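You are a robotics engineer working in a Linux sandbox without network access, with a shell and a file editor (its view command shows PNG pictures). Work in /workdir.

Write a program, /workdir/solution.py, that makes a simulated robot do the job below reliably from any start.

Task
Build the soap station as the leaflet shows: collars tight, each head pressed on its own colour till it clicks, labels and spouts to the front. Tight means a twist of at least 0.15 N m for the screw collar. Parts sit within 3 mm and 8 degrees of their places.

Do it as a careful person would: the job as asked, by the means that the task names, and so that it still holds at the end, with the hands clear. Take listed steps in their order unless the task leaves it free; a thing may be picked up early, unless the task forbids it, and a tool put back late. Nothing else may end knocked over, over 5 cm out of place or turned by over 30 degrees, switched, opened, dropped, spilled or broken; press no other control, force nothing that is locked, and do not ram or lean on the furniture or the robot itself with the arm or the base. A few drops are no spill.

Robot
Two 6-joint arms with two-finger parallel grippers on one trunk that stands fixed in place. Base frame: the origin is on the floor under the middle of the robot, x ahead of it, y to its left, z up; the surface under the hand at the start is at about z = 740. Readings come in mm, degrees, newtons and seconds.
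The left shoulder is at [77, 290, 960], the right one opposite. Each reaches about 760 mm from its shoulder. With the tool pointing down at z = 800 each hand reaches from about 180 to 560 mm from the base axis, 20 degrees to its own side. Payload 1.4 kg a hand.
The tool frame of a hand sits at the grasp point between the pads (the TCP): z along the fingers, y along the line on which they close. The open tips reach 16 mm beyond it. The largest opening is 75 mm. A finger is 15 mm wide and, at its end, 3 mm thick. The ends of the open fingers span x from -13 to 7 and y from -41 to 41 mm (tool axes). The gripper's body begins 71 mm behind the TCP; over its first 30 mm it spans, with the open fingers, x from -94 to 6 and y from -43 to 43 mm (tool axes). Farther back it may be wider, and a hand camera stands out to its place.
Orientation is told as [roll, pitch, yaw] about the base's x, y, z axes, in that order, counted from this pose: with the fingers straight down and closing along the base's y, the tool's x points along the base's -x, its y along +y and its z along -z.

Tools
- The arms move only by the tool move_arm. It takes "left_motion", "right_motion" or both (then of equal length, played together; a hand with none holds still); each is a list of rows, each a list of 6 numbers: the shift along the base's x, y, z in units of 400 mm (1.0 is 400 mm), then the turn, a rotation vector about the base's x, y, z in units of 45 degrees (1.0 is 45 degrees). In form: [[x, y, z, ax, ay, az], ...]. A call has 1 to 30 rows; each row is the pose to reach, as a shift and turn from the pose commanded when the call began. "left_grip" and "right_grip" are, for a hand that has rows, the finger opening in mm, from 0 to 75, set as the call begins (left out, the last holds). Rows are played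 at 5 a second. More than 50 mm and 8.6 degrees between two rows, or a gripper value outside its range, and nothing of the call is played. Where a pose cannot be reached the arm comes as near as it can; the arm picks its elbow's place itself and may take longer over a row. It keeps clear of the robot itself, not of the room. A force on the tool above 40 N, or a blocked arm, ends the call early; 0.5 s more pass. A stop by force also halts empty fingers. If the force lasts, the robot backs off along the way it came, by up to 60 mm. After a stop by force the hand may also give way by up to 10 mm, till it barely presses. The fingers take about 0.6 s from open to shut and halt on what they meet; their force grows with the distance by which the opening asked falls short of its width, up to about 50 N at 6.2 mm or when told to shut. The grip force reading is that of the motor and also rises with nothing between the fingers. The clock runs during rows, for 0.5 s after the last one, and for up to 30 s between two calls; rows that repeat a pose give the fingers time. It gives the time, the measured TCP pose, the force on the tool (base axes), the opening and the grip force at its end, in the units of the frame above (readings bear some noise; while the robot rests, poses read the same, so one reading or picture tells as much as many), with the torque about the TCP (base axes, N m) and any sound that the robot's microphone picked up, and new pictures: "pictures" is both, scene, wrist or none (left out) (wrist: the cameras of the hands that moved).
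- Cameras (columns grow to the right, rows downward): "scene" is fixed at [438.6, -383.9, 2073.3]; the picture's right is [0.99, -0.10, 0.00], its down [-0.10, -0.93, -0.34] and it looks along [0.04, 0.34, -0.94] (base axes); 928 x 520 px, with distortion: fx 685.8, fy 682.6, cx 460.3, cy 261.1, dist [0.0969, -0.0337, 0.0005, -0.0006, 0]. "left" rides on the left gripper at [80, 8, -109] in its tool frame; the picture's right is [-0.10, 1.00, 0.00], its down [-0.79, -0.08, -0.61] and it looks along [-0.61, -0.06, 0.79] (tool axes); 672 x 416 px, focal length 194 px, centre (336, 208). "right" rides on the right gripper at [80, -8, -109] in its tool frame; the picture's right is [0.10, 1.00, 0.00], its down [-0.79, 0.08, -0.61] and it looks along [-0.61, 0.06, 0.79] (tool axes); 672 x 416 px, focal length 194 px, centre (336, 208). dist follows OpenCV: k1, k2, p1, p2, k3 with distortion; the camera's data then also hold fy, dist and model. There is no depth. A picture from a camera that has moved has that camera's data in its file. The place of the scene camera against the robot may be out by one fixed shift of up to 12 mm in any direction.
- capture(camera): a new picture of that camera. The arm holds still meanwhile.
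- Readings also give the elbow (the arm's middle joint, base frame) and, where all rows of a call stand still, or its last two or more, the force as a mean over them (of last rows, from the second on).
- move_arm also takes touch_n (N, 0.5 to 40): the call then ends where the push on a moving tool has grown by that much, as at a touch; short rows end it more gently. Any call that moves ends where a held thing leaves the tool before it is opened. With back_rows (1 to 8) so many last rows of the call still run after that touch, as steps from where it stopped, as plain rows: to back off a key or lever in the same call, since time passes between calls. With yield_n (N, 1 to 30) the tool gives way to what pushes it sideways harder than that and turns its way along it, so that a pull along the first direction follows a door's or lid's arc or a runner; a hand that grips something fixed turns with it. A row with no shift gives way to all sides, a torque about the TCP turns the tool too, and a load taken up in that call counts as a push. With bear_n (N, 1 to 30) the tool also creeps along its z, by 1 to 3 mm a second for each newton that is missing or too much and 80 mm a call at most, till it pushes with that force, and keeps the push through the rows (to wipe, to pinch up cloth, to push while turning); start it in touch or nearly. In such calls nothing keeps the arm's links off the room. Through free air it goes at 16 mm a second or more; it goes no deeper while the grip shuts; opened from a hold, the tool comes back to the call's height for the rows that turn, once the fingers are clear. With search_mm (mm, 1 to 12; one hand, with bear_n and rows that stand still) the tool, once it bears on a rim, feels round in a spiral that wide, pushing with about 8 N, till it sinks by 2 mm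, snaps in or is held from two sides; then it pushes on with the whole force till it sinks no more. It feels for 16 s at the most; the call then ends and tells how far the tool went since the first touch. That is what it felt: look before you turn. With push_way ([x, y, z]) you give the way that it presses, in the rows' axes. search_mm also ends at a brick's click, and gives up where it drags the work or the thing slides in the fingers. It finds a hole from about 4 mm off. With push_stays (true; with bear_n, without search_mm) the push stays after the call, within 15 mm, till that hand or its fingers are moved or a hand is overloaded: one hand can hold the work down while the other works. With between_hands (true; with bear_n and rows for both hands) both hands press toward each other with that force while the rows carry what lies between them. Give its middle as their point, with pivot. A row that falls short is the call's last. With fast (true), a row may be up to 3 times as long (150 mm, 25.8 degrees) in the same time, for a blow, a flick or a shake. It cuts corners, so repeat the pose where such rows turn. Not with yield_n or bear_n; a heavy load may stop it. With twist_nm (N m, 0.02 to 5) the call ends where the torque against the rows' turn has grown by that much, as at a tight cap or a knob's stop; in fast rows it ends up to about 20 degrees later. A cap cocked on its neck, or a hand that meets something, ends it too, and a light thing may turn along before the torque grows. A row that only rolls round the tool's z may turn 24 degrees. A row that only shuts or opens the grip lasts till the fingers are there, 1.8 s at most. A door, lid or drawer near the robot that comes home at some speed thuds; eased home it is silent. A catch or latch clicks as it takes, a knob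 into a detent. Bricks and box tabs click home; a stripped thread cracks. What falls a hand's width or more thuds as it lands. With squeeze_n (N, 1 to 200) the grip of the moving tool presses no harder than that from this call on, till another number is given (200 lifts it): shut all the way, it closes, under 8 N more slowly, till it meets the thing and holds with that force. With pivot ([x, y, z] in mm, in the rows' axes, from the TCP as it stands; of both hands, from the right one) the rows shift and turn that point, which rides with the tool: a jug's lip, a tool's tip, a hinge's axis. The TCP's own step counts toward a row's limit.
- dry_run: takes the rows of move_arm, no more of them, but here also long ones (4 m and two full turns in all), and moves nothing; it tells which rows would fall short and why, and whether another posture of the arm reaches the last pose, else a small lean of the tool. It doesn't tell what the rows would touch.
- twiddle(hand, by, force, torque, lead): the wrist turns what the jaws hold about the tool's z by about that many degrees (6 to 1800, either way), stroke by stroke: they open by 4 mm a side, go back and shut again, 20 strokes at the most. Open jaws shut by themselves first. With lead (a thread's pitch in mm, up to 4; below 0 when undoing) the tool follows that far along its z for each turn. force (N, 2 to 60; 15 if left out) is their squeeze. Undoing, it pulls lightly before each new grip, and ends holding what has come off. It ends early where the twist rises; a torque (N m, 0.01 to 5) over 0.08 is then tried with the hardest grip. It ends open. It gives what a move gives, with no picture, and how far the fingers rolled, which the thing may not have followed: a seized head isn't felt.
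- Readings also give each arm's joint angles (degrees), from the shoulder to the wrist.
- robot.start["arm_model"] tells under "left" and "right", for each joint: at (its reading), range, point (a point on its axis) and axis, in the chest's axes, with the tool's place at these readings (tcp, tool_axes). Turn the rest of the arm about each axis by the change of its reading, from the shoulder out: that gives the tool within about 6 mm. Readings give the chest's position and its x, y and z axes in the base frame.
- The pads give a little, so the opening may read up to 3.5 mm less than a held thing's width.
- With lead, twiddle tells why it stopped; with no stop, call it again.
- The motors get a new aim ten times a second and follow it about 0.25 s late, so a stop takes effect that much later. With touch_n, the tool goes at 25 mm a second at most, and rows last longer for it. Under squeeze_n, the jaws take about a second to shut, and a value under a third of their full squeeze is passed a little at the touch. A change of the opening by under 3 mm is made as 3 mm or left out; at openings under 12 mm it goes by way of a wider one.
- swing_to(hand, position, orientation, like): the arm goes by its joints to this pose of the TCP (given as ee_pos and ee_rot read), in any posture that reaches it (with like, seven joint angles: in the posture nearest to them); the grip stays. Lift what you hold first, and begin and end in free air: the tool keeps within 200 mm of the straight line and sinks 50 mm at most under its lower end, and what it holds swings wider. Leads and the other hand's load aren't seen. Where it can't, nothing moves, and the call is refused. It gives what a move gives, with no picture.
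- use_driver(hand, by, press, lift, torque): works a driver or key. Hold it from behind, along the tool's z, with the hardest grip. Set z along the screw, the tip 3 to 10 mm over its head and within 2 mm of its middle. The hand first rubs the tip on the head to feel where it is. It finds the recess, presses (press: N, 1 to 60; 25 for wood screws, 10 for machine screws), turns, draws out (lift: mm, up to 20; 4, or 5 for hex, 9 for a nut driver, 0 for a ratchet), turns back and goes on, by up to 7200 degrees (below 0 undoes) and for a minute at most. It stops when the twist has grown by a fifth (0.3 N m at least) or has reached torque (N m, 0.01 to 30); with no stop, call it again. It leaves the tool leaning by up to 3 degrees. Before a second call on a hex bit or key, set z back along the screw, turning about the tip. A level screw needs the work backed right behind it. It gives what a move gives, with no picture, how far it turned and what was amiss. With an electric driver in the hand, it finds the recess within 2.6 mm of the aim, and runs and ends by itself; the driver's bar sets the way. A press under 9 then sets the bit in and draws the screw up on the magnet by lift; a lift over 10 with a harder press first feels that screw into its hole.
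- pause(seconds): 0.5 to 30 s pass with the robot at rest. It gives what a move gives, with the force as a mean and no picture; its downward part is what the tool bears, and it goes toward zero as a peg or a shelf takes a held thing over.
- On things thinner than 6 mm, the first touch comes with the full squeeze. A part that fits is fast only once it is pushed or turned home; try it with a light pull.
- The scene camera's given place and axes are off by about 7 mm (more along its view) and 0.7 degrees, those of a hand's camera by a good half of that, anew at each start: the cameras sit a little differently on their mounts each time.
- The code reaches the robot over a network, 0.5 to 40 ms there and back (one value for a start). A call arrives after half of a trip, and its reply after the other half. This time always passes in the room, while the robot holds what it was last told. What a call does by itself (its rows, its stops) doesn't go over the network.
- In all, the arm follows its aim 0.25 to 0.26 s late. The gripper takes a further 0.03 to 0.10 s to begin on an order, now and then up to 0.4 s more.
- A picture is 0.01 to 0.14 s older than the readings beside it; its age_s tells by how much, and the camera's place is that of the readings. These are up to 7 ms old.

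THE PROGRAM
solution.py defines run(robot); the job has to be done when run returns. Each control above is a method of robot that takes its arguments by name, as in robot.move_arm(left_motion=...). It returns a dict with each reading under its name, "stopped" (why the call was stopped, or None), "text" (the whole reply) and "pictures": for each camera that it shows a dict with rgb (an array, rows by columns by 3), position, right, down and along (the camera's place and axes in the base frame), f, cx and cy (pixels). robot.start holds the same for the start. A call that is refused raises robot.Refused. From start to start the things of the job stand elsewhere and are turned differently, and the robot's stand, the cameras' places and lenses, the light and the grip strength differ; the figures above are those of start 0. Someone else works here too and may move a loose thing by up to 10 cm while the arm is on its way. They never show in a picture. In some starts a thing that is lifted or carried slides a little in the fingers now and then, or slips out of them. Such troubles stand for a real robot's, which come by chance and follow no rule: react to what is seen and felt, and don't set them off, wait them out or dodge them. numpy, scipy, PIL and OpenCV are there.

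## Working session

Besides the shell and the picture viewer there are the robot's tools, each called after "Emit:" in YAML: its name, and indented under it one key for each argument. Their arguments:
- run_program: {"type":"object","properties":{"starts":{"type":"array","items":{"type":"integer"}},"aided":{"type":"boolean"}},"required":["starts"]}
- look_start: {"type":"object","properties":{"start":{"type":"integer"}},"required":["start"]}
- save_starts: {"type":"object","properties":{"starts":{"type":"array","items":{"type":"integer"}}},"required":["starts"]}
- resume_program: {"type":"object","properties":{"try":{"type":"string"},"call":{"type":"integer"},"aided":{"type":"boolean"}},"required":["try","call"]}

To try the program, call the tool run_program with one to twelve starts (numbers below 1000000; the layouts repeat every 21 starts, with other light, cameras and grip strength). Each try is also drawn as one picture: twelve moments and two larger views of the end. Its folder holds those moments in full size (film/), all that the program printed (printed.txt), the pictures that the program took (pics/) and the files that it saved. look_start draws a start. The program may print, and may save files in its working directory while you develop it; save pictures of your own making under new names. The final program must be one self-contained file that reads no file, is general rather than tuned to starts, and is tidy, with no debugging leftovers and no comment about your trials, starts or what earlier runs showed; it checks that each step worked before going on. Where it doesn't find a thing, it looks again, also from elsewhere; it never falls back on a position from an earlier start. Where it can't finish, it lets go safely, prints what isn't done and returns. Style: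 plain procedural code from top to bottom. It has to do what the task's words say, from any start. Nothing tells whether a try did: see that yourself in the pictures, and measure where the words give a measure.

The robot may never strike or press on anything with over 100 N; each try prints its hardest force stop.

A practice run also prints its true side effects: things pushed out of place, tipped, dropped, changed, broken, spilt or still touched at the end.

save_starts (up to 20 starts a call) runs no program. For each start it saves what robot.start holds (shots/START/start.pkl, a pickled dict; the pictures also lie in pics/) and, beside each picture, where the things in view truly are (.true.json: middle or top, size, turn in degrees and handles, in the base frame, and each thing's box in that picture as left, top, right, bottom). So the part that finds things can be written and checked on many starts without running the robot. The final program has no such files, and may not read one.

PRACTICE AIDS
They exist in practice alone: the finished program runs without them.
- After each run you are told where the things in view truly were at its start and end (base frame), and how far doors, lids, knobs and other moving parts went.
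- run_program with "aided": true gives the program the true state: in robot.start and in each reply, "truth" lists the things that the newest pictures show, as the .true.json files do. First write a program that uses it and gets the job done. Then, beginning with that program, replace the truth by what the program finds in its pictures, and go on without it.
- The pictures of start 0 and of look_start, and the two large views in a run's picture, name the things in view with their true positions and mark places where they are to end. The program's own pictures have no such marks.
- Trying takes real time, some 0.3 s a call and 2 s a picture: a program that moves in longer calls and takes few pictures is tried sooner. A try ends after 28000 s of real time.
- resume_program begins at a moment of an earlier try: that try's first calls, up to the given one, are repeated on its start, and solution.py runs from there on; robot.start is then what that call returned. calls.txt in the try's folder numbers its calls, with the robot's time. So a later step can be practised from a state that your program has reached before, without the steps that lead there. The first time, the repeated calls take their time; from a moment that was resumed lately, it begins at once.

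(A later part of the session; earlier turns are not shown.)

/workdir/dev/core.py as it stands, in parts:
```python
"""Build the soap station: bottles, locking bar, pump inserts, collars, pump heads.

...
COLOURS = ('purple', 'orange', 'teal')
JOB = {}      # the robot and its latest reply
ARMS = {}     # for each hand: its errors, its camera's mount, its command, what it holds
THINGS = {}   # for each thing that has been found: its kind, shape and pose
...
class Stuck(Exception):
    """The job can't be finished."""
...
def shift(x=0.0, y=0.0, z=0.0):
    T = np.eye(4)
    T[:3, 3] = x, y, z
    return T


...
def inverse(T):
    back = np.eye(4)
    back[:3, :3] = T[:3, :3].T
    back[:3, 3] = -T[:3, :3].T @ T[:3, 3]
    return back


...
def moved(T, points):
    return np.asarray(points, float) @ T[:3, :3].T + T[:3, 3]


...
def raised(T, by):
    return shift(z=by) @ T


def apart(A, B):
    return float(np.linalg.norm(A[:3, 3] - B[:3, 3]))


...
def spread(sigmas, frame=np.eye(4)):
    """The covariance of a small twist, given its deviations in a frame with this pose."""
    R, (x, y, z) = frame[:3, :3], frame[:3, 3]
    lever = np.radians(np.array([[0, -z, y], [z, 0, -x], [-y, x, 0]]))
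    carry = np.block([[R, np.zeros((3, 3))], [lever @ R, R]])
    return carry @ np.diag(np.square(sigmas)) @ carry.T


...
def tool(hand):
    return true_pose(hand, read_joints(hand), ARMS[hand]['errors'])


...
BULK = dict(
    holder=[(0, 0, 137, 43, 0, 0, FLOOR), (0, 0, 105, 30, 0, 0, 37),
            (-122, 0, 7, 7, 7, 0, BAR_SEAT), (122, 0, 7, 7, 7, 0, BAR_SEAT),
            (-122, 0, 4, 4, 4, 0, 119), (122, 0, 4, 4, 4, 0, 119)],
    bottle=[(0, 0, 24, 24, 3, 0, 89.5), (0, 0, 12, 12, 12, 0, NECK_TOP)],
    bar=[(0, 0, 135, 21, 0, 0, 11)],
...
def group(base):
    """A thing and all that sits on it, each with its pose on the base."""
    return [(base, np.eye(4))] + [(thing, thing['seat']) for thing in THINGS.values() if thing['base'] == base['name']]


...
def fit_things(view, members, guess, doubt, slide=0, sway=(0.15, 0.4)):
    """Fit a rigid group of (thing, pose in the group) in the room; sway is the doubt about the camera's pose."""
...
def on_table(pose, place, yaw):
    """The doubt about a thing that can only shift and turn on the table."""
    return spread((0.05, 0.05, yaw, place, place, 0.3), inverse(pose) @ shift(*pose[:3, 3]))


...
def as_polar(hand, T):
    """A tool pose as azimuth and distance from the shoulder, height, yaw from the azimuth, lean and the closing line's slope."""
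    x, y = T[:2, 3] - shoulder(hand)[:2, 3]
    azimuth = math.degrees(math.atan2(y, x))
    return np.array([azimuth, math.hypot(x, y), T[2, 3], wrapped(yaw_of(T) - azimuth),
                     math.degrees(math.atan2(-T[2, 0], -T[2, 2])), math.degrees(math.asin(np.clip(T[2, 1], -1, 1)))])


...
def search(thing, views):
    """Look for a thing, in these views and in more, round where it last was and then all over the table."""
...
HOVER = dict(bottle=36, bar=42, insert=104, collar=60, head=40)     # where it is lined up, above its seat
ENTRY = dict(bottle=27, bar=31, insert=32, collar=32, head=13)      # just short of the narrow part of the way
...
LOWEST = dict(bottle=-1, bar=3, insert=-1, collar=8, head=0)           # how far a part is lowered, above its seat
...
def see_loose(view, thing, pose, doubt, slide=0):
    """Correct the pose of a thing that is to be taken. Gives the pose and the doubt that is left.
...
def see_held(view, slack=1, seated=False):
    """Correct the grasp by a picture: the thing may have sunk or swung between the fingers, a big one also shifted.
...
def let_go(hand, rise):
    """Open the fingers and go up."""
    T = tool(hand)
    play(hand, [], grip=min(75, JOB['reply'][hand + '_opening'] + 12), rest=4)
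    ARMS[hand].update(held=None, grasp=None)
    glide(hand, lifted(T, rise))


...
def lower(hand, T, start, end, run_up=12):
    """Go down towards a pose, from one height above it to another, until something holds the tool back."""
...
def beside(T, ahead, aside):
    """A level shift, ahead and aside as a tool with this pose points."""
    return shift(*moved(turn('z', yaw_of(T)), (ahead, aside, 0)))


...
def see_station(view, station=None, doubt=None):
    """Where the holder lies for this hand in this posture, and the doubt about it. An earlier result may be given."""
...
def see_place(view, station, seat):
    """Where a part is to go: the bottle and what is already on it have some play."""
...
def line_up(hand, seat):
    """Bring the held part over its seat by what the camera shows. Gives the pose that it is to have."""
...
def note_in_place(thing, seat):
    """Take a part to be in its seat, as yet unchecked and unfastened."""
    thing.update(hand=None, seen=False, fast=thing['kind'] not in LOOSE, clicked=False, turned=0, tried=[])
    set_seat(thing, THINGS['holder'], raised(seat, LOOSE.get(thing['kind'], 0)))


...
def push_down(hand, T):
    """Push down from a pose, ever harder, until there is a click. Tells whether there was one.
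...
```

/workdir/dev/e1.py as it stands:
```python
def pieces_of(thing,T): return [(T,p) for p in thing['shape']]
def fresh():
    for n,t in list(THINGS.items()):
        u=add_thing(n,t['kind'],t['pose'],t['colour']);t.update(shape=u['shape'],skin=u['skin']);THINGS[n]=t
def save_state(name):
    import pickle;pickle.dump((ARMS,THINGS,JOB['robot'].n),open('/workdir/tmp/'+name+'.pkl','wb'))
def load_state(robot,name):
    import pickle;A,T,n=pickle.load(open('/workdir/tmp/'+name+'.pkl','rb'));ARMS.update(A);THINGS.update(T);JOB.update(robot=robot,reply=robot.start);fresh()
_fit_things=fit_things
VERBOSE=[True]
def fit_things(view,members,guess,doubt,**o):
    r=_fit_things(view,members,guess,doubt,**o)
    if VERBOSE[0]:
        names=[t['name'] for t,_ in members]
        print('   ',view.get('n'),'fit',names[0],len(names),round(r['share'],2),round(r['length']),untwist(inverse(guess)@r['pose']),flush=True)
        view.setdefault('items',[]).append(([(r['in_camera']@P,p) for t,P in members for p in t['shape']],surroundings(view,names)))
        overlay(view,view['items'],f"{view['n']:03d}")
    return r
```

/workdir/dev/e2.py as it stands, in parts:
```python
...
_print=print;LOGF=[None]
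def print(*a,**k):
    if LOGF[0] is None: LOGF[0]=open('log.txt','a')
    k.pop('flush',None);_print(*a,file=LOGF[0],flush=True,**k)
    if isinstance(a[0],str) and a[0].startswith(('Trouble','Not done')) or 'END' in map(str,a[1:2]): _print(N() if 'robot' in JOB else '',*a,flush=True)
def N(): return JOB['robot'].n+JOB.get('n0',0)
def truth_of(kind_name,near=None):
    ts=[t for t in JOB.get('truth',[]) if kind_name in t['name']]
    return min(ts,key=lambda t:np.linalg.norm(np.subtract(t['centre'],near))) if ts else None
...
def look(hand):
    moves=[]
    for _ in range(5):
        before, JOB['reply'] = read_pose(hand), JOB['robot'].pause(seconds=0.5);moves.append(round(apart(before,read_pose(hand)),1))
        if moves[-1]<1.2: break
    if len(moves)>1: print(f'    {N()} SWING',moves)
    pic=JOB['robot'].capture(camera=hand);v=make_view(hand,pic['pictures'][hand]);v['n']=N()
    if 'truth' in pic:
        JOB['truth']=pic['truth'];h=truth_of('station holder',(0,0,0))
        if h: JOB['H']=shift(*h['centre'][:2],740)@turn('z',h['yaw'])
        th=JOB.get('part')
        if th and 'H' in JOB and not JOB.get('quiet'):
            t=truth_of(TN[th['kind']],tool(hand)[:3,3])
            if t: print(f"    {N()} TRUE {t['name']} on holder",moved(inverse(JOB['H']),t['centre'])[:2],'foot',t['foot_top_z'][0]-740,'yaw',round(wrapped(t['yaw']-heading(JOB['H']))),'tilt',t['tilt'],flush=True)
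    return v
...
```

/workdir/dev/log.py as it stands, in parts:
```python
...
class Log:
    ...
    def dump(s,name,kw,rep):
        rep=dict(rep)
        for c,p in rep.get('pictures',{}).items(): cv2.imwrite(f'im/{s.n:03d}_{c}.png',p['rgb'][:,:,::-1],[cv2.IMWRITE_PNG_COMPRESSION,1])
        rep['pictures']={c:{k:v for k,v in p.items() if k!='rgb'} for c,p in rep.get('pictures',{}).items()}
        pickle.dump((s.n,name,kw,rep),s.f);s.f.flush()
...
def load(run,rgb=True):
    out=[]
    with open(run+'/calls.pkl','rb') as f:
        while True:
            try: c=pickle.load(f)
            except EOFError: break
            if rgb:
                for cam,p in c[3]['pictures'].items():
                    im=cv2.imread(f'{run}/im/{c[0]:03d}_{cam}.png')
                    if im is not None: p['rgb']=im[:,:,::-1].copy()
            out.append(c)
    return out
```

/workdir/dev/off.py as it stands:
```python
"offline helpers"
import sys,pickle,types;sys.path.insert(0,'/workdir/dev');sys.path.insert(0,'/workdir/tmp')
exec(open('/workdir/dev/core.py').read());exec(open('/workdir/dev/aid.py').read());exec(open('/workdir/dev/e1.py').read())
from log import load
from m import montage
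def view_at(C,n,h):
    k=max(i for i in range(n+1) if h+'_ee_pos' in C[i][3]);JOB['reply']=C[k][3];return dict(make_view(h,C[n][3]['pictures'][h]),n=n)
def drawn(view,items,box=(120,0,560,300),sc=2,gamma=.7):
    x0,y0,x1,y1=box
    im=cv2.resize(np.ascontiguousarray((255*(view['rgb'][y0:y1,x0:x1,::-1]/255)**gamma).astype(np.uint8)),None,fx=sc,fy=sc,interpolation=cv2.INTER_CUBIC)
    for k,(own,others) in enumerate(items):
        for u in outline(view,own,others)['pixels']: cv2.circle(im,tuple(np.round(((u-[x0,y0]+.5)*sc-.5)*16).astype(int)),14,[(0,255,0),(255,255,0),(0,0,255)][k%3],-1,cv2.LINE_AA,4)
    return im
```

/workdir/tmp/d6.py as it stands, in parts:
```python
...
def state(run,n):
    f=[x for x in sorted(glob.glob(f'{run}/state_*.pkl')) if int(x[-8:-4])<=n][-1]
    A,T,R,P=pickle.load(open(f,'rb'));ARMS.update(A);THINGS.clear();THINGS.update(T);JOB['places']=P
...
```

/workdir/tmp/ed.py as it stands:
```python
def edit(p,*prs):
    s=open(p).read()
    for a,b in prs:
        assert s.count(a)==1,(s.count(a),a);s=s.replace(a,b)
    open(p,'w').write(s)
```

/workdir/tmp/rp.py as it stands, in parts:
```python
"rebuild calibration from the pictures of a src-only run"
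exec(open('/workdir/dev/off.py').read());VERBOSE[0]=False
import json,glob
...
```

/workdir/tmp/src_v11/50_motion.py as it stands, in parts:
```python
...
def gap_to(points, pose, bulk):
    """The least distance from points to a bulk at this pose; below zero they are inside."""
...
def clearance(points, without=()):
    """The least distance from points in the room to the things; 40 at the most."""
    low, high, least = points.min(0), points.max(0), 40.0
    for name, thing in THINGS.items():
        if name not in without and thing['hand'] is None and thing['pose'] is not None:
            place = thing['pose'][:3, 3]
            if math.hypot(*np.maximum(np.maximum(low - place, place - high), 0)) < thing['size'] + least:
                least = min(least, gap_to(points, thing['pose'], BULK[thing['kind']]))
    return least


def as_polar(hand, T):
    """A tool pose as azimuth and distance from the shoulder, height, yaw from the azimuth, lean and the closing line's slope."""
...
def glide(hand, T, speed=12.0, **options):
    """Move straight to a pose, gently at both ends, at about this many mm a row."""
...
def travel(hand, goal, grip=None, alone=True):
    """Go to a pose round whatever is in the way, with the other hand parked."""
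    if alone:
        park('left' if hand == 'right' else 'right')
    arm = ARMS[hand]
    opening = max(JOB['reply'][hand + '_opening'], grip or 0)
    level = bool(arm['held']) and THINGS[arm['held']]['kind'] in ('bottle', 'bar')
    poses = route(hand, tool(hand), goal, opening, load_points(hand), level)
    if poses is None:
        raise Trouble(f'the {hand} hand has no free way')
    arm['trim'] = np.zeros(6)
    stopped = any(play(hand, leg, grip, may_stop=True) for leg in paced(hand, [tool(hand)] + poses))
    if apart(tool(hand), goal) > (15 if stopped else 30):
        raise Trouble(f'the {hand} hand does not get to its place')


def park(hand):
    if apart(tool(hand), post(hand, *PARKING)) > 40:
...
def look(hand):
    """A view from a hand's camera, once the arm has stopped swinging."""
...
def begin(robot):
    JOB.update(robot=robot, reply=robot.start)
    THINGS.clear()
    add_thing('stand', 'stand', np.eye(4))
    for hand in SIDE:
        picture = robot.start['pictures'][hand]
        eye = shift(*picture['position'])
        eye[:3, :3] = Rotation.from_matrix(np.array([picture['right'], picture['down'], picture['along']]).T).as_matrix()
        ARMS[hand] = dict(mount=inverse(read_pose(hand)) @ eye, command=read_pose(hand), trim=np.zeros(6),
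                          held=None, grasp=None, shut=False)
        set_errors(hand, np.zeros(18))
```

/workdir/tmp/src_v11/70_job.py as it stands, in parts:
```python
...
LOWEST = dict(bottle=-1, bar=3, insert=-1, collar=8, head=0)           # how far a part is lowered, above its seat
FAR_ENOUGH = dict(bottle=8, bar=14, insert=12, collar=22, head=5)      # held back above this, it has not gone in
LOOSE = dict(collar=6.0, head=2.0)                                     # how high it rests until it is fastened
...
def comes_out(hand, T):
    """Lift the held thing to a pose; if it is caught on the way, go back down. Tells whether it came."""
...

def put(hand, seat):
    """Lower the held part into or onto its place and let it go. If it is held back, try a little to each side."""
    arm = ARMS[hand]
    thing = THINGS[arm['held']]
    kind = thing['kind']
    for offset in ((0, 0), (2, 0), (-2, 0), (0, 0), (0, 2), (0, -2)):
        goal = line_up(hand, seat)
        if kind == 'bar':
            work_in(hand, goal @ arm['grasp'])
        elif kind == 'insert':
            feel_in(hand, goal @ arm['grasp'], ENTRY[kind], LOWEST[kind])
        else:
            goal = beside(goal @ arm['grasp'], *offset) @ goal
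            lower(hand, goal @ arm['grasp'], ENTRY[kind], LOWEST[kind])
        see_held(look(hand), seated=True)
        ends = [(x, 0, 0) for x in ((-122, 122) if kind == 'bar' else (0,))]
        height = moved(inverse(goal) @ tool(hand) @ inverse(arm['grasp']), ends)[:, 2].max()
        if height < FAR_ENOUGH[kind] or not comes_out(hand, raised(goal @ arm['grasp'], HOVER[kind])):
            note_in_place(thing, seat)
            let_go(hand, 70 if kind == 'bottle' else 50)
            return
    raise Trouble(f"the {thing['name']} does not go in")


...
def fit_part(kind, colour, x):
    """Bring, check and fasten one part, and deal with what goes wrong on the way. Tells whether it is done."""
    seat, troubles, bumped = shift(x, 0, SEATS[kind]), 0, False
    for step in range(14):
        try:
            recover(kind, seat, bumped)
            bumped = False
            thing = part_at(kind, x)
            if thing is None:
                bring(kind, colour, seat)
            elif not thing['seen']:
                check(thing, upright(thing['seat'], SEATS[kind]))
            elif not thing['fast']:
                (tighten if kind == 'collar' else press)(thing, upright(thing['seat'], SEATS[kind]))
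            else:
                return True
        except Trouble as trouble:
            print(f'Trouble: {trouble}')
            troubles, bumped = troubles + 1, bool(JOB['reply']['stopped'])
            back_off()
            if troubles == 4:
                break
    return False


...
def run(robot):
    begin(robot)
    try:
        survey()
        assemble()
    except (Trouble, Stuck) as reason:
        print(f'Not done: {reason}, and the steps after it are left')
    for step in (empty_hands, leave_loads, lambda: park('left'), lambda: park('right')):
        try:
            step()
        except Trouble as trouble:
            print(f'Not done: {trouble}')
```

```bash
cd /workdir && cat > tmp/hs2.py <<'EOF'
exec(open('/workdir/dev/off.py').read());VERBOSE[0]=False
import glob,re
OUT=[]
for f in sorted(glob.glob('runs/0[3-6]*/log.txt')):
    run=os.path.dirname(f)
    if not os.path.exists(run+'/calls.pkl'): continue
    L=open(f).read().split('\n');C=None
    n0=int(re.match(r'\d+',next(l for l in L if re.match(r'\d+ ',l))).group(0))
    for i,l in enumerate(L):
        m=re.match(r'(\d+) take (\w+) (\w+ head) w27',l)
        if not m: continue
        n,hand,name=int(m.group(1)),m.group(2),m.group(3)
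        end=next((int(x.split()[0]) for x in L[i+1:] if re.match(r'\d+ (let_go|state|set_down)',x)),None)
        if end is None or not any(re.match(r'\d+ line_up',x) and n<int(x.split()[0])<end for x in L[i:i+60]): continue
        sts=[s for s in sorted(glob.glob(run+'/state_*.pkl')) if int(s[-8:-4])<=n]
        if not sts: continue
        if C is None: C=load(run)
        off=n0 if C[0][3]['time_s']>1 else 0
        try:
            A,T,_,_=pickle.load(open(sts[-1],'rb'));ARMS.clear();ARMS.update(A);THINGS.clear();THINGS.update(T);fresh()
            head=THINGS[name];arm=ARMS[hand];pose=head['pose'];doubt=on_table(pose,4,3)+spread((0,0,0,1,1,2))
            x=dict(zip(COLOURS,(-75,0,75)))[head['colour']];seat=shift(x,0,152);goal=None;first=True
            for k in range(n-off,end-off+1):
                if C[k][1]!='capture': continue
                v=view_at(C,k,hand)
                if v['opening']>33:
                    pose,doubt=see_loose(v,head,pose,doubt,slide=12 if first else 0);first=False;g=inverse(pose)@tool(hand);continue
                if not arm['held']:
                    g=g@shift(y=(inverse(g)@np.array([0,0,14,1.]))[1]);arm.update(held=name,grasp=g);head['hand']=hand;v=view_at(C,k,hand)
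                hp=tool(hand)@inverse(arm['grasp']);rel=moved(inverse(THINGS['holder']['pose']@seat),hp[:3,3])
                low=np.hypot(*rel[:2])<25 and rel[2]<22
                see_held(v,seated=low);hp=tool(hand)@inverse(arm['grasp'])
                if np.hypot(*rel[:2])<25 and not low: st,db=see_station(v);goal=see_place(v,st,seat)
                elif low and goal is not None:
                    s2,_=see_station(v);g2=see_place(v,s2,seat)
                    t=min((t for t in C[k][3].get('truth',[]) if 'pump head' in t['name']),key=lambda t:math.dist(t['centre'],hp[:3,3]),default=None)
                    if t: OUT.append((run[5:],k+off,round(t['foot_top_z'][0]-892,1),round((inverse(goal)@hp)[2,3],1),round((inverse(g2)@hp)[2,3],1),round(float(np.hypot(*(inverse(g2)@hp)[:2,3])),1),t['tilt'],round(as_polar(hand,tool(hand))[4])))
        except Exception as e: print(run,n,'ERR',repr(e)[:80])
pickle.dump(OUT,open('tmp/hs2.pkl','wb'))
a=np.array([o[2:6] for o in OUT],float);i=a[:,0]<=6.5
print(len(a),i.sum())
for nm,c in (('old',1),('fresh',2)): print(nm,'in',np.round(np.percentile(a[i,c],(0,5,50,95,100)),1),'out',np.round(np.sort(a[~i,c]),1),'err sd',np.std(a[:,c]-a[:,0]).round(2),np.mean(a[:,c]-a[:,0]).round(2))
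for o in OUT:
    if o[2]>6.5 or o[4]>5: print([float(x) if isinstance(x,np.floating) else x for x in o])
EOF
time python tmp/hs2.py 2>&1 | tail -50
```

```text
runs/030_start102 797 ERR Trouble('the orange head is no longer where it was')
runs/030_start94 991 ERR KeyError('left')
runs/030_start94 1098 ERR Trouble('the teal head is no longer where it was')
runs/031_start107 646 ERR KeyError('left')
runs/031_start107 697 ERR Trouble('the orange head is no longer where it was')
runs/031_start108 602 ERR KeyError('left')
runs/031_start112 566 ERR Trouble('the teal head is no longer where it was')
runs/031_start112 621 ERR KeyError('left')
runs/031_start119 540 ERR Trouble('the teal head is no longer where it was')
runs/032_start106 704 ERR KeyError('left')
runs/032_start106 832 ERR Trouble('the teal head is no longer where it was')
runs/032_start111 846 ERR Trouble('the teal head is no longer where it was')
runs/032_start111 902 ERR KeyError('left')
runs/032_start113 541 ERR KeyError('left')
runs/032_start113 648 ERR Trouble('the teal head is no longer where it was')
runs/032_start118 539 ERR KeyError('left')
runs/032_start118 641 ERR Trouble('the teal head is no longer where it was')
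runs/033_start135 821 ERR KeyError('left')
runs/033_start135 882 ERR KeyError('left')
runs/033_start135 943 ERR KeyError('left')
runs/033_start137 691 ERR KeyError('left')
runs/033_start137 750 ERR Trouble('the orange head is no longer where it was')
runs/033_start137 808 ERR Trouble('the teal head is no longer where it was')
runs/033_start138 717 ERR KeyError('left')
runs/033_start138 869 ERR KeyError('left')
runs/033_start141 926 ERR KeyError('left')
runs/033_start142 775 ERR Trouble('the orange head is no longer where it was')
runs/033_start145 628 ERR KeyError('left')
runs/033_start145 750 ERR KeyError('left')
runs/033_start146 860 ERR KeyError('left')
runs/033_start146 1019 ERR KeyError('left')
Traceback (most recent call last):
  File "/workdir/tmp/hs2.py", line 8, in <module>
    n0=int(re.match(r'\d+',next(l for l in L if re.match(r'\d+ ',l))).group(0))
                           ~~~~^^^^^^^^^^^^^^^^^^^^^^^^^^^^^^^^^^^^^
StopIteration
real	3m2.299s
user	2m58.844s
sys	0m1.198s
```

```bash
cd /workdir && sed -i "s#runs/0\[3-6\]\*/log.txt')):#runs/0[3-6]*/log.txt')):\n    if int(f[5:8])<35 or ' head w27' not in open(f).read(): continue#" tmp/hs2.py && time python tmp/hs2.py 2>&1 | tail -50
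```

```text
runs/037_start153 763 ERR Trouble('the teal head is no longer where it was')
runs/037_start153 827 ERR KeyError('left')
runs/037_start154 669 ERR Trouble('the teal head is no longer where it was')
runs/037_start154 732 ERR KeyError('left')
runs/037_start164 776 ERR Trouble('the teal head is no longer where it was')
runs/037_start166 626 ERR KeyError('left')
runs/037_start166 763 ERR KeyError('left')
runs/045_start234 879 ERR KeyError('left')
runs/045_start241 694 ERR KeyError('left')
runs/045_start241 815 ERR Trouble('the teal head is no longer where it was')
runs/046_start234 754 ERR KeyError('left')
runs/050_start250 1195 ERR KeyError('left')
runs/050_start250 1447 ERR KeyError('left')
30 25
old in [0.6 1.3 2.4 3.9 4.1] out [ 6.6  8.   8.3 10.7 12.4] err sd 1.36 -1.17
fresh in [0.9 1.9 3.  4.7 4.9] out [ 7.3  8.5  8.6  9.9 10.4] err sd 1.36 -0.67
['037_start147', 702, 9.0, 6.6, 7.3, 2.4, 0, 40]
['045_start210', 696, 8.0, 8.3, 8.6, 1.6, 0, 41]
['045_start210', 713, 8.0, 10.7, 10.4, 6.7, 4, 44]
['045_start210', 794, 8.0, 8.0, 8.5, 1.6, 1, -18]
['045_start231', 853, 12.0, 12.4, 9.9, 4.1, 1, -31]
real	2m4.632s
user	2m7.456s
sys	0m0.824s
```

```bash
cd /workdir && cat > tmp/hs3.py <<'EOF'
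import glob,re,collections,numpy as np
S=dict(bottle=12,bar=102,insert=130,collar=118,head=152);D=collections.defaultdict(list)
for f in sorted(glob.glob('runs/0[3-6]*/log.txt')):
    if int(f[5:8])<35: continue
    L=open(f).read().split('\n');cur=None;lined=False;z=None;tr=None
    for l in L:
        m=re.match(r'\d+ take \w+ (.*?) w',l)
        if m: cur=next(k for k in S if k in m.group(1));lined=False;z=None
        if 'TRUE' in l: tr=float(re.search(r'foot (\S+)',l).group(1))
        m=re.match(r'\d+ (\w+)',l)
        if 'HELD' in l and lined=='low': z=float(l.split()[2]);t=tr
        if m:
            if m.group(1) in('line_up','let_go') and lined=='low' and z is not None and z-S[cur]<34: D[cur,m.group(1)].append(round(z-S[cur],1))
            if m.group(1)=='line_up': lined=True;z=None
            if m.group(1)=='lower' and lined: lined='low';z=None
            if m.group(1) in('let_go','set_down','state'): lined=False
for k in sorted(D): print(k,len(D[k]),np.percentile(D[k],(0,5,50,90,97,100)).round(1) if k[1]=='let_go' else sorted(D[k]))
EOF
python tmp/hs3.py; grep -n "class " -A2 src/10_poses.py; grep -n "clearance(" src/*.py | cut -c1-150
```

```text
('bar', 'let_go') 23 [-11.7   1.5   5.5  10.4  14.5  15.7]
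('bar', 'line_up') 38 [5.3, 5.6, 5.6, 5.9, 6.0, 6.2, 6.2, 6.2, 6.2, 6.3, 6.3, 6.9, 7.7, 9.0, 16.7, 16.8, 16.9, 17.5, 18.5, 19.1, 19.1, 21.2, 21.7, 22.0, 22.8, 22.9, 24.3, 26.3, 26.8, 27.4, 27.5, 28.2, 28.4, 28.5, 28.6, 29.7, 30.3, 31.6]
('bottle', 'let_go') 70 [-2.2 -1.7  0.   1.8  2.7  4.1]
('bottle', 'line_up') 1 [24.3]
('collar', 'let_go') 43 [ 6.7  8.1 10.8 16.8 17.6 18.5]
('head', 'let_go') 38 [0.7 0.8 3.1 4.9 6.1 7. ]
('head', 'line_up') 10 [5.6, 6.3, 6.3, 6.3, 6.8, 8.5, 9.4, 10.0, 10.6, 12.1]
('insert', 'let_go') 59 [-3.9 -1.7  0.4  2.   2.4  3.7]
('insert', 'line_up') 2 [20.0, 23.2]
28:class Trouble(Exception):
29-    """A step did not work; it may be tried again."""
30-
--
32:class Stuck(Exception):
33-    """The job can't be finished."""
34-
src/40_find.py:149:                   if clearance(moved(guess, [thing['skin'].mean(0)]), set(THINGS) - {'leaflet'}) > 20
src/50_motion.py:27:def clearance(points, without=()):
src/50_motion.py:72:        return min(clearance(there), there[:, 2].min() - TABLE), there[:, 2].min() - TABLE
src/55_survey.py:28:        if leeway(hand, T) > 8 and clearance(arm_points(hand, T, hand_points(hand, 75))) > 25:
src/60_plan.py:80:                *(clearance(some, [thing['name']]) for some in (points, *higher)))
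src/60_plan.py:96:        cost += math.inf if clearance(turned, [thing['name'], 'rest']) < 8 else 0
src/60_plan.py:98:        least = clearance(moved(pose @ grip['held'], hand_points(hand, grip['width'])), ['bar', 'rest'])
src/60_plan.py:204:             if clearance(moved(pose, thing['skin']), [thing['name']]) > 15] for x, y in chosen[:6]]
src/70_job.py:241:        first = farther if clearance(arm_points(hand, farther @ T, points)) > 8 else first
src/70_job.py:340:                and clearance(arm_points(hand, T, points), [thing['name']]) > 3.5 for T in poses]
```

```bash
cd /workdir && python - <<'EOF'
s=open('tmp/hs2.py').read()
s=s.replace("range(n-off,end-off+1)","range(n-off+1,end-off+1)").replace("<35 or","<32 or")
s=s.replace("s2,_=see_station(v);g2=see_place(v,s2,seat)","""s2,_=see_station(v);g2=see_place(v,s2,seat)
                    g3=see_place(v,see_station(v,goal@inverse(seat),spread((0.2,0.2,0.2,1,1,1)))[0],seat)
                    stack=[(th,inverse(seat)@pl) for th,pl in group(THINGS['holder'])[1:] if th['kind'] in ('bottle','collar') and abs(pl[0,3]-x)<10]
                    r4=fit_things(v,stack,goal,spread((0.5,0.5,0.5,0.6,0.6,4)),sway=(0.2,1.2),slide=9);g4=r4['pose']
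                    r5=fit_things(v,stack,raised(goal,-9),spread((0.5,0.5,0.5,0.6,0.6,6)),sway=(0.2,1.2),slide=15);g5=r5['pose']""")
s=s.replace("round(as_polar(hand,tool(hand))[4])))","round(as_polar(hand,tool(hand))[4]),*[round((inverse(q)@hp)[2,3],1) for q in (g3,g4,g5)],round(r4['share'],2),round(r5['share'],2)))")
s=s[:s.index("a=np.array([o[2:6]")]+'''
a=np.array([o[2:] for o in OUT],float);i=a[:,0]<=6.5
print(len(a),i.sum())
for nm,c in (('old',1),('fresh',2),('tracked',6),('stack',7),('stack-9',8)): print(nm,'in',np.round(np.percentile(a[i,c],(0,5,50,95,100)),1),'out',np.round(np.sort(a[~i,c]),1),'err sd',np.std(a[:,c]-a[:,0]).round(2),np.mean(a[:,c]-a[:,0]).round(2))
print('shares',np.percentile(a[:,9],(0,5,50)),np.percentile(a[:,10],(0,5,50)))
'''
open('tmp/hs2.py','w').write(s)
EOF
time python tmp/hs2.py 2>&1 | tail -30
```

```text
runs/050_start250 1447 ERR ValueError('matmul: Input operand 0 does not have enough dimensions (has 0, gufu
85 70
old in [-0.4  0.9  2.4  3.9  4.2] out [ 5.2  5.8  6.1  6.1  6.2  6.5  6.6  7.6  8.   8.3  9.5  9.6  9.9 10.7 12.4] err sd 1.22 -1.59
fresh in [0.3 1.5 3.  4.2 4.9] out [ 6.   6.4  6.7  6.9  6.9  7.   7.3  7.6  8.5  8.6  9.4  9.9 10.4 10.4 10.6] err sd 1.21 -1.07
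tracked in [0.3 1.5 3.  4.2 4.8] out [ 5.9  6.2  6.7  6.8  6.9  6.9  7.3  7.6  8.3  8.5  9.4  9.9 10.3 10.4 10.6] err sd 1.19 -1.09
stack in [-1.5  1.   2.5  3.9  4.7] out [ 4.8  5.4  6.5  6.6  6.6  6.8  6.9  7.   7.1  7.2  8.5  8.6  9.6 10.1 12.4] err sd 1.23 -1.63
stack-9 in [ 1.3  1.5  3.  11.7 14.3] out [ 4.8  6.8  7.   7.1  7.1  7.3  8.6  8.7  9.7 10.1 10.5 11.4 12.6 15.5 21.4] err sd 3.17 0.11
shares [0.  0.4 0.6] [0.  0.4 0.5]
real	4m46.122s
user	5m4.512s
sys	0m1.377s
```

```bash
cd /workdir && cat > tmp/e.py <<'EOF'
exec(open('tmp/ed.py').read())
edit('src/70_job.py',
("collar=22, head=5)      # held","collar=22, head=5.5)    # held"),
('''def put(hand, seat):
''','''def height_over(hand, goal):
    """How far the held part is above a pose; for the bar, its higher end."""
    arm = ARMS[hand]
    ends = [(x, 0, 0) for x in ((-122, 122) if arm['held'] == 'bar' else (0,))]
    return moved(inverse(goal) @ tool(hand) @ inverse(arm['grasp']), ends)[:, 2].max()


def clings(hand, goal, seat):
    """Lift the held head a little. If it is jammed on its stem, the bottles come along: then go back down and tell so."""
    start, before = tool(hand), height_over(hand, goal)
    glide(hand, raised(start, 13), 4)
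    view, row = look(hand), [(thing, inverse(seat) @ place) for thing, place in group(THINGS['holder'])[1:]]
    fits = [fit_things(view, row, raised(goal, up), spread((0.3, 2, 0.3, 0.5, 0.5, 1.5)), sway=(0.2, 1.2)) for up in (0, 5, 10)]
    if height_over(hand, max(fits, key=lambda result: result['share'])['pose']) > before + 5:
        return False
    glide(hand, raised(start, -2), 4)
    return True


def is_in(hand, goal, seat):
    """Whether the lowered part has gone into its place, or is stuck on its way there. If not, it is lifted off."""
    arm, view = ARMS[hand], look(hand)
    kind = THINGS[arm['held']]['kind']
    see_held(view, seated=True)
    if kind == 'head':   # on its stem it is only a few mm lower than on the stem's tip
        goal = see_place(view, see_station(view, goal @ inverse(seat), spread((0.2, 0.2, 0.2, 1, 1, 1)))[0], seat)
    return (height_over(hand, goal) < FAR_ENOUGH[kind] or kind == 'head' and clings(hand, goal, seat)
            or not comes_out(hand, raised(goal @ arm['grasp'], HOVER[kind])))


def put(hand, seat):
'''),
('''        see_held(look(hand), seated=True)
        ends = [(x, 0, 0) for x in ((-122, 122) if kind == 'bar' else (0,))]
        height = moved(inverse(goal) @ tool(hand) @ inverse(arm['grasp']), ends)[:, 2].max()
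        if height < FAR_ENOUGH[kind] or not comes_out(hand, raised(goal @ arm['grasp'], HOVER[kind])):
''','''        if is_in(hand, goal, seat):
'''),
('''        except Trouble as trouble:
            print(f'Not done: {trouble}')''','''        except (Trouble, Stuck) as reason:
            print(f'Not done: {reason}')'''))
edit('src/50_motion.py',
('''    """The least distance from points in the room to the things; 40 at the most."""
    low, high, least = points.min(0), points.max(0), 40.0
    for name, thing in THINGS.items():
        if name not in without and thing['hand'] is None and thing['pose'] is not None:
            place = thing['pose'][:3, 3]
            if math.hypot(*np.maximum(np.maximum(low - place, place - high), 0)) < thing['size'] + least:
                least = min(least, gap_to(points, thing['pose'], BULK[thing['kind']]))
''','''    """The least distance from points in the room to the things; 40 at the most.

    While the holder or the block is lost, it may yet be where it was, with all that sits on it.
    """
    low, high, least = points.min(0), points.max(0), 40.0
    for name, thing in THINGS.items():
        pose = thing['last'] if thing['pose'] is None and (thing['base'] or name) in ('holder', 'block') else thing['pose']
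        if name not in without and thing['hand'] is None and pose is not None:
            if math.hypot(*np.maximum(np.maximum(low - pose[:3, 3], pose[:3, 3] - high), 0)) < thing['size'] + least:
                least = min(least, gap_to(points, pose, BULK[thing['kind']]))
'''),
('''    if apart(tool(hand), goal) > (15 if stopped else 30):
        raise Trouble''','''    if apart(tool(hand), goal) > (15 if stopped else 30):
        JOB['bumps'] += stopped
        if JOB['bumps'] > 3:
            raise Stuck(f'something is in the way of the {hand} hand')
        raise Trouble'''),
("JOB.update(robot=robot, reply=robot.start)","JOB.update(robot=robot, reply=robot.start, bumps=0)"))
EOF
python tmp/e.py; sed -n 80,100p dev/e2.py; cat dev/x3.py; cat build.py; for r in 045_start210 045_start231 045_start241 046_start231 037_start147; do echo $r; grep -B3 -m1 "take .* head" runs/$r/log.txt | grep "state\|take"; grep "EST.*head" runs/$r/log.txt | sed 's/.*lean//' | tr '\n' ' '; done
```

```text
            for k,v in dict(tried=[],seen=True,fast=True,clicked=False,turned=0,votes=np.array([9.,0,0,0])).items(): t.setdefault(k,v)
        JOB.update(robot=robot,reply=robot.start,places=P,n0=RESUME['call']);fresh()
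        robot.start['pictures']=dict(pickle.load(open('/workdir/shots/3/start.pkl','rb'))['pictures'],**robot.start.get('pictures',{}))
        global survey,begin
        survey=lambda:None;begin=lambda r:None
    if 'EXPERIMENT' in globals(): return EXPERIMENT(robot)
    _run(robot);print(N(),'END',round(JOB['reply']['time_s']),'s; fitted',len(group(THINGS['holder']))-1)
# dev only: let go of one part of some kinds in mid-carry, to practise recovery
_travel=travel;DROPS={}
def travel(hand,goal,grip=None,alone=True):
    arm=ARMS[hand]
    if not DROPS:
        rng=np.random.default_rng(int(abs(JOB['robot'].start['left_ee_pos'][0])*10));DROPS.update(rng=rng,bottle=rng.integers(3),insert=rng.integers(3))
    kind=arm['held'] and THINGS[arm['held']]['kind']
    if alone and kind in DROPS:
        DROPS[kind]-=1
        if DROPS[kind]==-1:
            park('left' if hand=='right' else 'right')
            poses=route(hand,tool(hand),goal,JOB['reply'][hand+'_opening'],load_points(hand),kind!='insert')
            if poses:
                k=max(1,int(len(poses)*DROPS['rng'].uniform(.15,.7)));legs=paced(hand,[tool(hand)]+poses[:k])
                for leg in legs: play(hand,leg)
                _print(N(),'DROP',arm['held'],'at',(tool(hand)@inverse(arm['grasp']))[:3,3].round(),flush=True)
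                op=JOB['reply'][hand+'_opening']+5;trouble=dropped(hand);play(hand,[],grip=op,rest=5,may_stop=True);play(hand,[],grip=0,rest=3,may_stop=True)
                raise trouble
    return _travel(hand,goal,grip,alone)
_assemble=assemble
def assemble():
    global SEATS
    class Few(dict):
        def __iter__(s): return iter(('bottle','bar','insert'))
    SEATS=Few(SEATS);_assemble()
import sys,glob
text='\n\n'.join(open(f).read() for f in sorted(glob.glob('/workdir/src/[0-9]*.py')))
open('/workdir/dev/core.py','w').write(text)
for f in sys.argv[1:]: text+='\n\n'+open(f).read()
open('/workdir/solution.py','w').write(text)
045_start210
619 state 983 s cpu 71
624 take left teal head w27 [ 41.4 152.5 762.9 -26.  -20.    0. ] in thing [-119.5  -20.     0. ]
 39  42  39  -19  -16  20 045_start231
725 state 1139 s cpu 77
728 take left teal head w27 [ 40.5 151.9 762.9 -25.3 -20.    0. ] in thing [-119.5  -20.     0. ]
 20  -30  -29  20 045_start241
694 state 1090 s cpu 81
694 take left purple head w27 [ -5.9 414.4 762.5  23.3  10.    0. ] in thing [90.3 10.   0. ]
 10  20  -21 046_start231
742 state 1155 s cpu 90
747 take left teal head w27 [ 40.5 152.5 762.9 -25.1 -20.    0. ] in thing [-119.5  -20.     0. ]
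 39  -30  20 037_start147
631 state 983 s cpu 77
636 take left teal head w27 [ 40.5 151.5 762.9 -25.3 -20.    0. ] in thing [-119.5  -20.     0. ]
 39  38  -19  20 
```

```bash
cd /workdir && sed -i "s/JOB.update(robot=robot,reply=robot.start,places=P,/JOB.update(robot=robot,reply=robot.start,bumps=0,places=P,/" dev/e2.py && cat > dev/x4.py <<'EOF'
# dev only: exercise clings() on heads that are off, loose on and clicked on their stems
_put=put;_height_over=height_over
def zs(): return [t['centre'][2] for t in JOB.get('truth',[]) if 'bottle' in t['name'] or 'locking' in t['name']]
def height_over(hand,goal):
    h=_height_over(hand,goal);JOB.setdefault('hs',[]).append(round(float(h),1));return h
def put(hand,seat):
    arm=ARMS[hand];thing=THINGS[arm['held']]
    if thing['kind']!='head': return _put(hand,seat)
    for case,offset in (('off',(5,0)),('loose',(0,0)),('clicked',(0,0)),('clicked',(2,0)),('clicked',(-2,0))):
        goal=line_up(hand,seat);goal=beside(goal@arm['grasp'],*offset)@goal
        lower(hand,goal@arm['grasp'],ENTRY['head'],LOWEST['head'])
        view=look(hand);see_held(view,seated=True)
        goal=see_place(view,see_station(view,goal@inverse(seat),spread((0.2,0.2,0.2,1,1,1)))[0],seat)
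        t=truth_of('pump head',tool(hand)[:3,3]);JOB['hs']=[];click=None
        if case=='clicked' and height_over(hand,goal)<5.5:
            T=goal@arm['grasp'];click=push_down(hand,T);glide(hand,raised(T,-1),6)
            view=look(hand);see_held(view,seated=True)
            goal=see_place(view,see_station(view,goal@inverse(seat),spread((0.2,0.2,0.2,1,1,1)))[0],seat)
        c=clings(hand,goal,seat);z=zs()
        _print(N(),thing['name'],case,'lean',round(as_polar(hand,tool(hand))[4]),'true',t and t['foot_top_z'][0]-892,'click',click,'clings',c,JOB['hs'],z,flush=True)
        if c or click:
            note_in_place(thing,seat);thing['clicked']=bool(click);let_go(hand,50);look(hand);_print('   after',zs(),flush=True);return
        comes_out(hand,raised(goal@arm['grasp'],HOVER['head']))
    _put(hand,seat)
EOF
echo '{"try":"runs/045_start231","call":725}' > tmp/resume.json; python build.py dev/aid.py dev/e1.py dev/e2.py dev/x4.py
```

```text
(no output)
```

Emit:
resume_program:
  try: "runs/045_start231"
  call: 725
  aided: true

```text
start 231: the program ran to its end; ended at 1768 s after 425 calls; force stops 0; side effects: none; picture: runs/067_start231/film.png
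truly, at the start (base frame, mm): soap station holder middle [449.0, -71.0, 799.0], turned -24.0 degrees; locking bar middle [515.0, 106.0, 757.0], turned -63.0 degrees; soap bottle middle [257.0, 40.0, 799.0], turned 91.0 degrees; pump insert middle [710.0, 16.0, 808.0], turned -53.0 degrees; lotion bottle middle [513.0, 379.0, 799.0], turned 16.0 degrees; pump insert middle [746.0, -32.0, 808.0], turned -53.0 degrees; gel bottle middle [370.0, 293.0, 799.0], turned -35.0 degrees; pump insert middle [782.0, -80.0, 808.0], turned -53.0 degrees; screw collar middle [618.0, -55.0, 749.0], turned -68.0 degrees; pump head middle [327.0, 171.0, 749.0], turned -34.0 degrees; screw collar middle [588.0, -227.0, 749.0], turned -47.0 degrees; pump head middle [197.0, 196.0, 749.0], turned -69.0 degrees; screw collar middle [676.0, -220.0, 749.0], turned 29.0 degrees; pump head middle [181.0, 409.0, 749.0], turned 135.0 degrees; bar rest middle [515.0, 106.0, 746.0], turned -63.0 degrees
truly, at the end (base frame, mm): soap station holder middle [435.0, -134.0, 799.0], turned -29.0 degrees; locking bar middle [436.0, -134.0, 861.0], turned -29.0 degrees; soap bottle middle [367.0, -96.0, 832.0], turned -30.0 degrees; pump insert middle [502.0, -170.0, 841.0], turned -84.0 degrees; lotion bottle middle [436.0, -135.0, 821.0], turned -29.0 degrees; pump insert middle [436.0, -135.0, 849.0], turned -20.0 degrees; gel bottle middle [501.0, -170.0, 814.0], turned -29.0 degrees; pump insert middle [371.0, -98.0, 859.0], turned -79.0 degrees; screw collar middle [503.0, -171.0, 869.0], turned -85.0 degrees; pump head middle [337.0, -111.0, 885.0], turned 171.0 degrees; screw collar middle [437.0, -136.0, 877.0], turned -36.0 degrees; pump head middle [432.0, -148.0, 912.0], turned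 -29.0 degrees; screw collar middle [374.0, -100.0, 887.0], turned 20.0 degrees; pump head middle [497.0, -183.0, 904.0], turned -29.0 degrees
822 teal head off lean 21 true 10.0 click None clings False [9.6, 17.9] [848.0, 811.0, 811.0, 811.0]
843 teal head loose lean 20 true 4.0 click None clings True [2.8, 1.1] [855.0, 811.0, 815.0, 822.0]
   after [848.0, 811.0, 811.0, 811.0]
913 orange head off lean -32 true 4.0 click None clings True [3.1, 3.6] [852.0, 811.0, 816.0, 811.0]
   after [848.0, 811.0, 811.0, 811.0]
981 purple head off lean 21 true 10.0 click None clings False [8.1, 19.0] [848.0, 811.0, 811.0, 811.0]
1001 purple head loose lean 20 true 4.0 click None clings False [2.4, 10.1] [854.0, 820.0, 813.0, 811.0]
1020 purple head clicked lean 22 true 30.0 click None clings True [21.8, 21.8, 15.8] [861.0, 832.0, 821.0, 814.0]
   after [861.0, 832.0, 821.0, 814.0]
1038 Trouble: the purple head does not sit right
1149 Not done: the purple head is nowhere to be seen, and the steps after it are left
1150 1150 END 1768 s; fitted 12
```

```bash
cd /workdir; R=runs/067_start231; grep -n "^ *\(99[0-9]\|100[0-9]\|84[0-3]\|82[0-2]\|91[0-3]\|98[01]\) \(fit\|TRUE\)" $R/log.txt | cut -c1-150; ls $R $R/im | head -60 | tr '\n' ' '
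```

```text
107:    822 TRUE pump head on holder [ 80.1 -10.5] foot 171.0 yaw 1 tilt 1
108:    822 fit insert 1 10 0.38 553 [ 0.2 -0.   0.  -0.8  0.1  1.9]
109:    822 fit insert 1 10 0.38 552 [ 0.2 -0.  -0.  -0.9  0.  -3.1]
110:    822 fit insert 1 10 0.39 554 [ 0.1 -0.1 -0.  -0.9 -0.2 -7.5]
135:    842 TRUE pump head on holder [ 75.4 -14.3] foot 167.0 yaw 0 tilt 1
136:    842 fit insert 1 10 0.2 554 [-0.  -0.   0.5 -2.2  5.3 -0.9]
137:    842 fit insert 1 10 0.23 588 [ 0.8 -3.6 -0.6 -2.7  1.2  6. ]
138:    842 fit insert 1 10 0.25 570 [-0.7 -1.6  0.7 -2.1  0.6  3.6]
204:    912 TRUE pump head on holder [ -1.8 -11.3] foot 161.0 yaw 0 tilt 1
205:    912 fit insert 1 11 0.51 287 [ 0.1 -0.5  0.1 -1.7  0.   4.4]
206:    912 fit insert 1 11 0.52 286 [ 0.1 -0.6  0.1 -1.9 -0.  -0.2]
207:    912 fit insert 1 11 0.54 280 [ 0.2 -0.8  0.  -2.3 -0.1 -4.5]
273:    981 TRUE pump head on holder [-72.1 -10.2] foot 172.0 yaw 0 tilt 1
274:    981 fit insert 1 12 0.44 648 [-0.2 -0.1 -0.2 -0.4  1.3  0.7]
275:    981 fit insert 1 12 0.44 648 [-0.2 -0.1 -0.2 -0.4  1.3 -4.2]
276:    981 fit insert 1 12 0.44 654 [-0.3 -0.1 -0.2 -0.4  1.2 -9.2]
295:    998 TRUE pump head on holder [-73.7 -13.4] foot 156.0 yaw 1 tilt 0
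296:    998 fit purple head 1 0.59 30 [-0.2 -0.   0.  -0.   0.  -0.2]
298:    998 fit holder 13 0.47 1136 [-0.3  0.1 -0.2 -0.3 -1.4 -0.6]
300:    998 fit purple bottle 2 0.53 116 [ 0.3 -0.1  0.1  0.4 -0.7 -0. ]
301:    1001 TRUE pump head on holder [-73.7 -13.4] foot 166.0 yaw 1 tilt 0
302:    1001 fit insert 1 12 0.27 662 [-0.6  0.8 -0.2  0.7  2.2  2.7]
303:    1001 fit insert 1 12 0.26 672 [-0.6  1.8 -1.3  1.6  5.6 -0.5]
304:    1001 fit insert 1 12 0.25 671 [-1.4  1.9 -0.3  1.3  2.2  1.1]
306:    1005 TRUE pump head on holder [-72.3 -16.1] foot 193.0 yaw 1 tilt 1
307:    1005 fit purple head 1 0.79 29 [ 0.4 -0.  -0.1  0.   0.2  0.1]
309:    1005 fit holder 13 0.29 1026 [ 0.   1.5  0.7 -2.2  0.6  4. ]
311:    1005 fit purple bottle 2 0.14 119 [-0.   0.2 -0.3 -1.3 -0.8 -0. ]
runs/067_start231: calls.pkl calls.txt film film.png im log.txt ov pics printed.txt solution.py state_0725.pkl state_0730.pkl state_0732.pkl state_0734.pkl state_0736.pkl state_0738.pkl state_0740.pkl state_0742.pkl state_0744.pkl state_0746.pkl state_0748.pkl state_0785.pkl state_0847.pkl state_0849.pkl state_0873.pkl state_0875.pkl state_0918.pkl state_0920.pkl state_0945.pkl state_0947.pkl state_1024.pkl state_1038.pkl  runs/067_start231/im: 000_right.png 002_right.png 005_right.png 007_right.png 009_right.png 011_right.png 013_right.png 015_right.png 017_right.png 019_right.png 021_right.png 023_right.png 033_left.png 040_left.png 044_left.png 048_left.png 066_right.png 073_right.png 077_right.png 080_right.png 094_right.png 097_right.png 101_right.png 114_right.png 117_right.png 
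```

```bash
cd /workdir && R=runs/067_start231/im; python dev/m.py tmp/a.png 2 1 $(for n in 819 822 839 842 909 912 998 1001; do ls $R/$(printf %03d $((n-725)))_*.png; done); sed -n 118,140p runs/067_start231/log.txt | cut -c1-170
```

```text
827 lower 
      828 z 202.1 lag [-1.  -0.5 -1.6] yaw 15 F [4.5, 0.4, 1.3] Mz 0.01 op 25.8   
      829 z 201.2 lag [ 0.4 -0.2  0.5] yaw 15 F [0.3, -1.0, 1.2] Mz -0.01 op 25.8   
      830 z 196.1 lag [-1.3 -0.8 -1.7] yaw 15 F [4.4, 2.1, 0.1] Mz -0.01 op 25.8   
      831 z 192.8 lag [-0.3 -0.9 -1.9] yaw 15 F [4.6, 2.1, 0.3] Mz -0.06 op 25.8   
      832 z 191.2 lag [-0.4 -0.6 -0.5] yaw 15 F [-1.1, -0.4, -1.2] Mz 0.01 op 25.8   
      833 z 189.4 lag [ 0.4 -0.7  0.7] yaw 15 F [0.1, 0.3, 2.4] Mz -0.03 op 25.8   
      834 z 186.9 lag [ 1.6 -0.5  1.4] yaw 15 F [-0.5, -0.5, 2.0] Mz 0.01 op 25.8   
      835 z 183.2 lag [1.1 0.  0.9] yaw 14 F [2.7, 0.1, 2.7] Mz 0.0 op 25.8   
      836 z 180.4 lag [0.2 0.3 1.4] yaw 14 F [1.2, 0.8, 1.2] Mz -0.01 op 25.8   
      837 z 178.0 lag [1.  0.5 2.3] yaw 14 F [5.1, 2.4, 4.5] Mz -0.04 op 25.8   
    839 TRUE pump head on holder [ 75.7 -12.9] foot 156.0 yaw 0 tilt 1
    839 fit teal head 1 0.63 32 [ 0.5 -0.3  0.8  0.1  0.  -0.2]
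    HELD z 154.4 sunk 0.2
    839 fit holder 11 0.4 830 [-0.1  0.  -0.2 -1.8 -0.7 -0.7]
    EST teal head [ 77.4   1.7 154.8] 1.0 ERR head [ 1.9 -0.9 -1.7] lean 20
    839 fit teal bottle 2 0.47 101 [ 0.1 -0.2  0.3  0.5 -0.3  0. ]
    842 TRUE pump head on holder [ 75.4 -14.3] foot 167.0 yaw 0 tilt 1
    842 fit insert 1 10 0.2 554 [-0.  -0.   0.5 -2.2  5.3 -0.9]
    842 fit insert 1 10 0.23 588 [ 0.8 -3.6 -0.6 -2.7  1.2  6. ]
    842 fit insert 1 10 0.25 570 [-0.7 -1.6  0.7 -2.1  0.6  3.6]
843 let_go 
    847 TRUE pump head on holder [ 75.7 -12.9] foot 156.0 yaw 0 tilt 1
```

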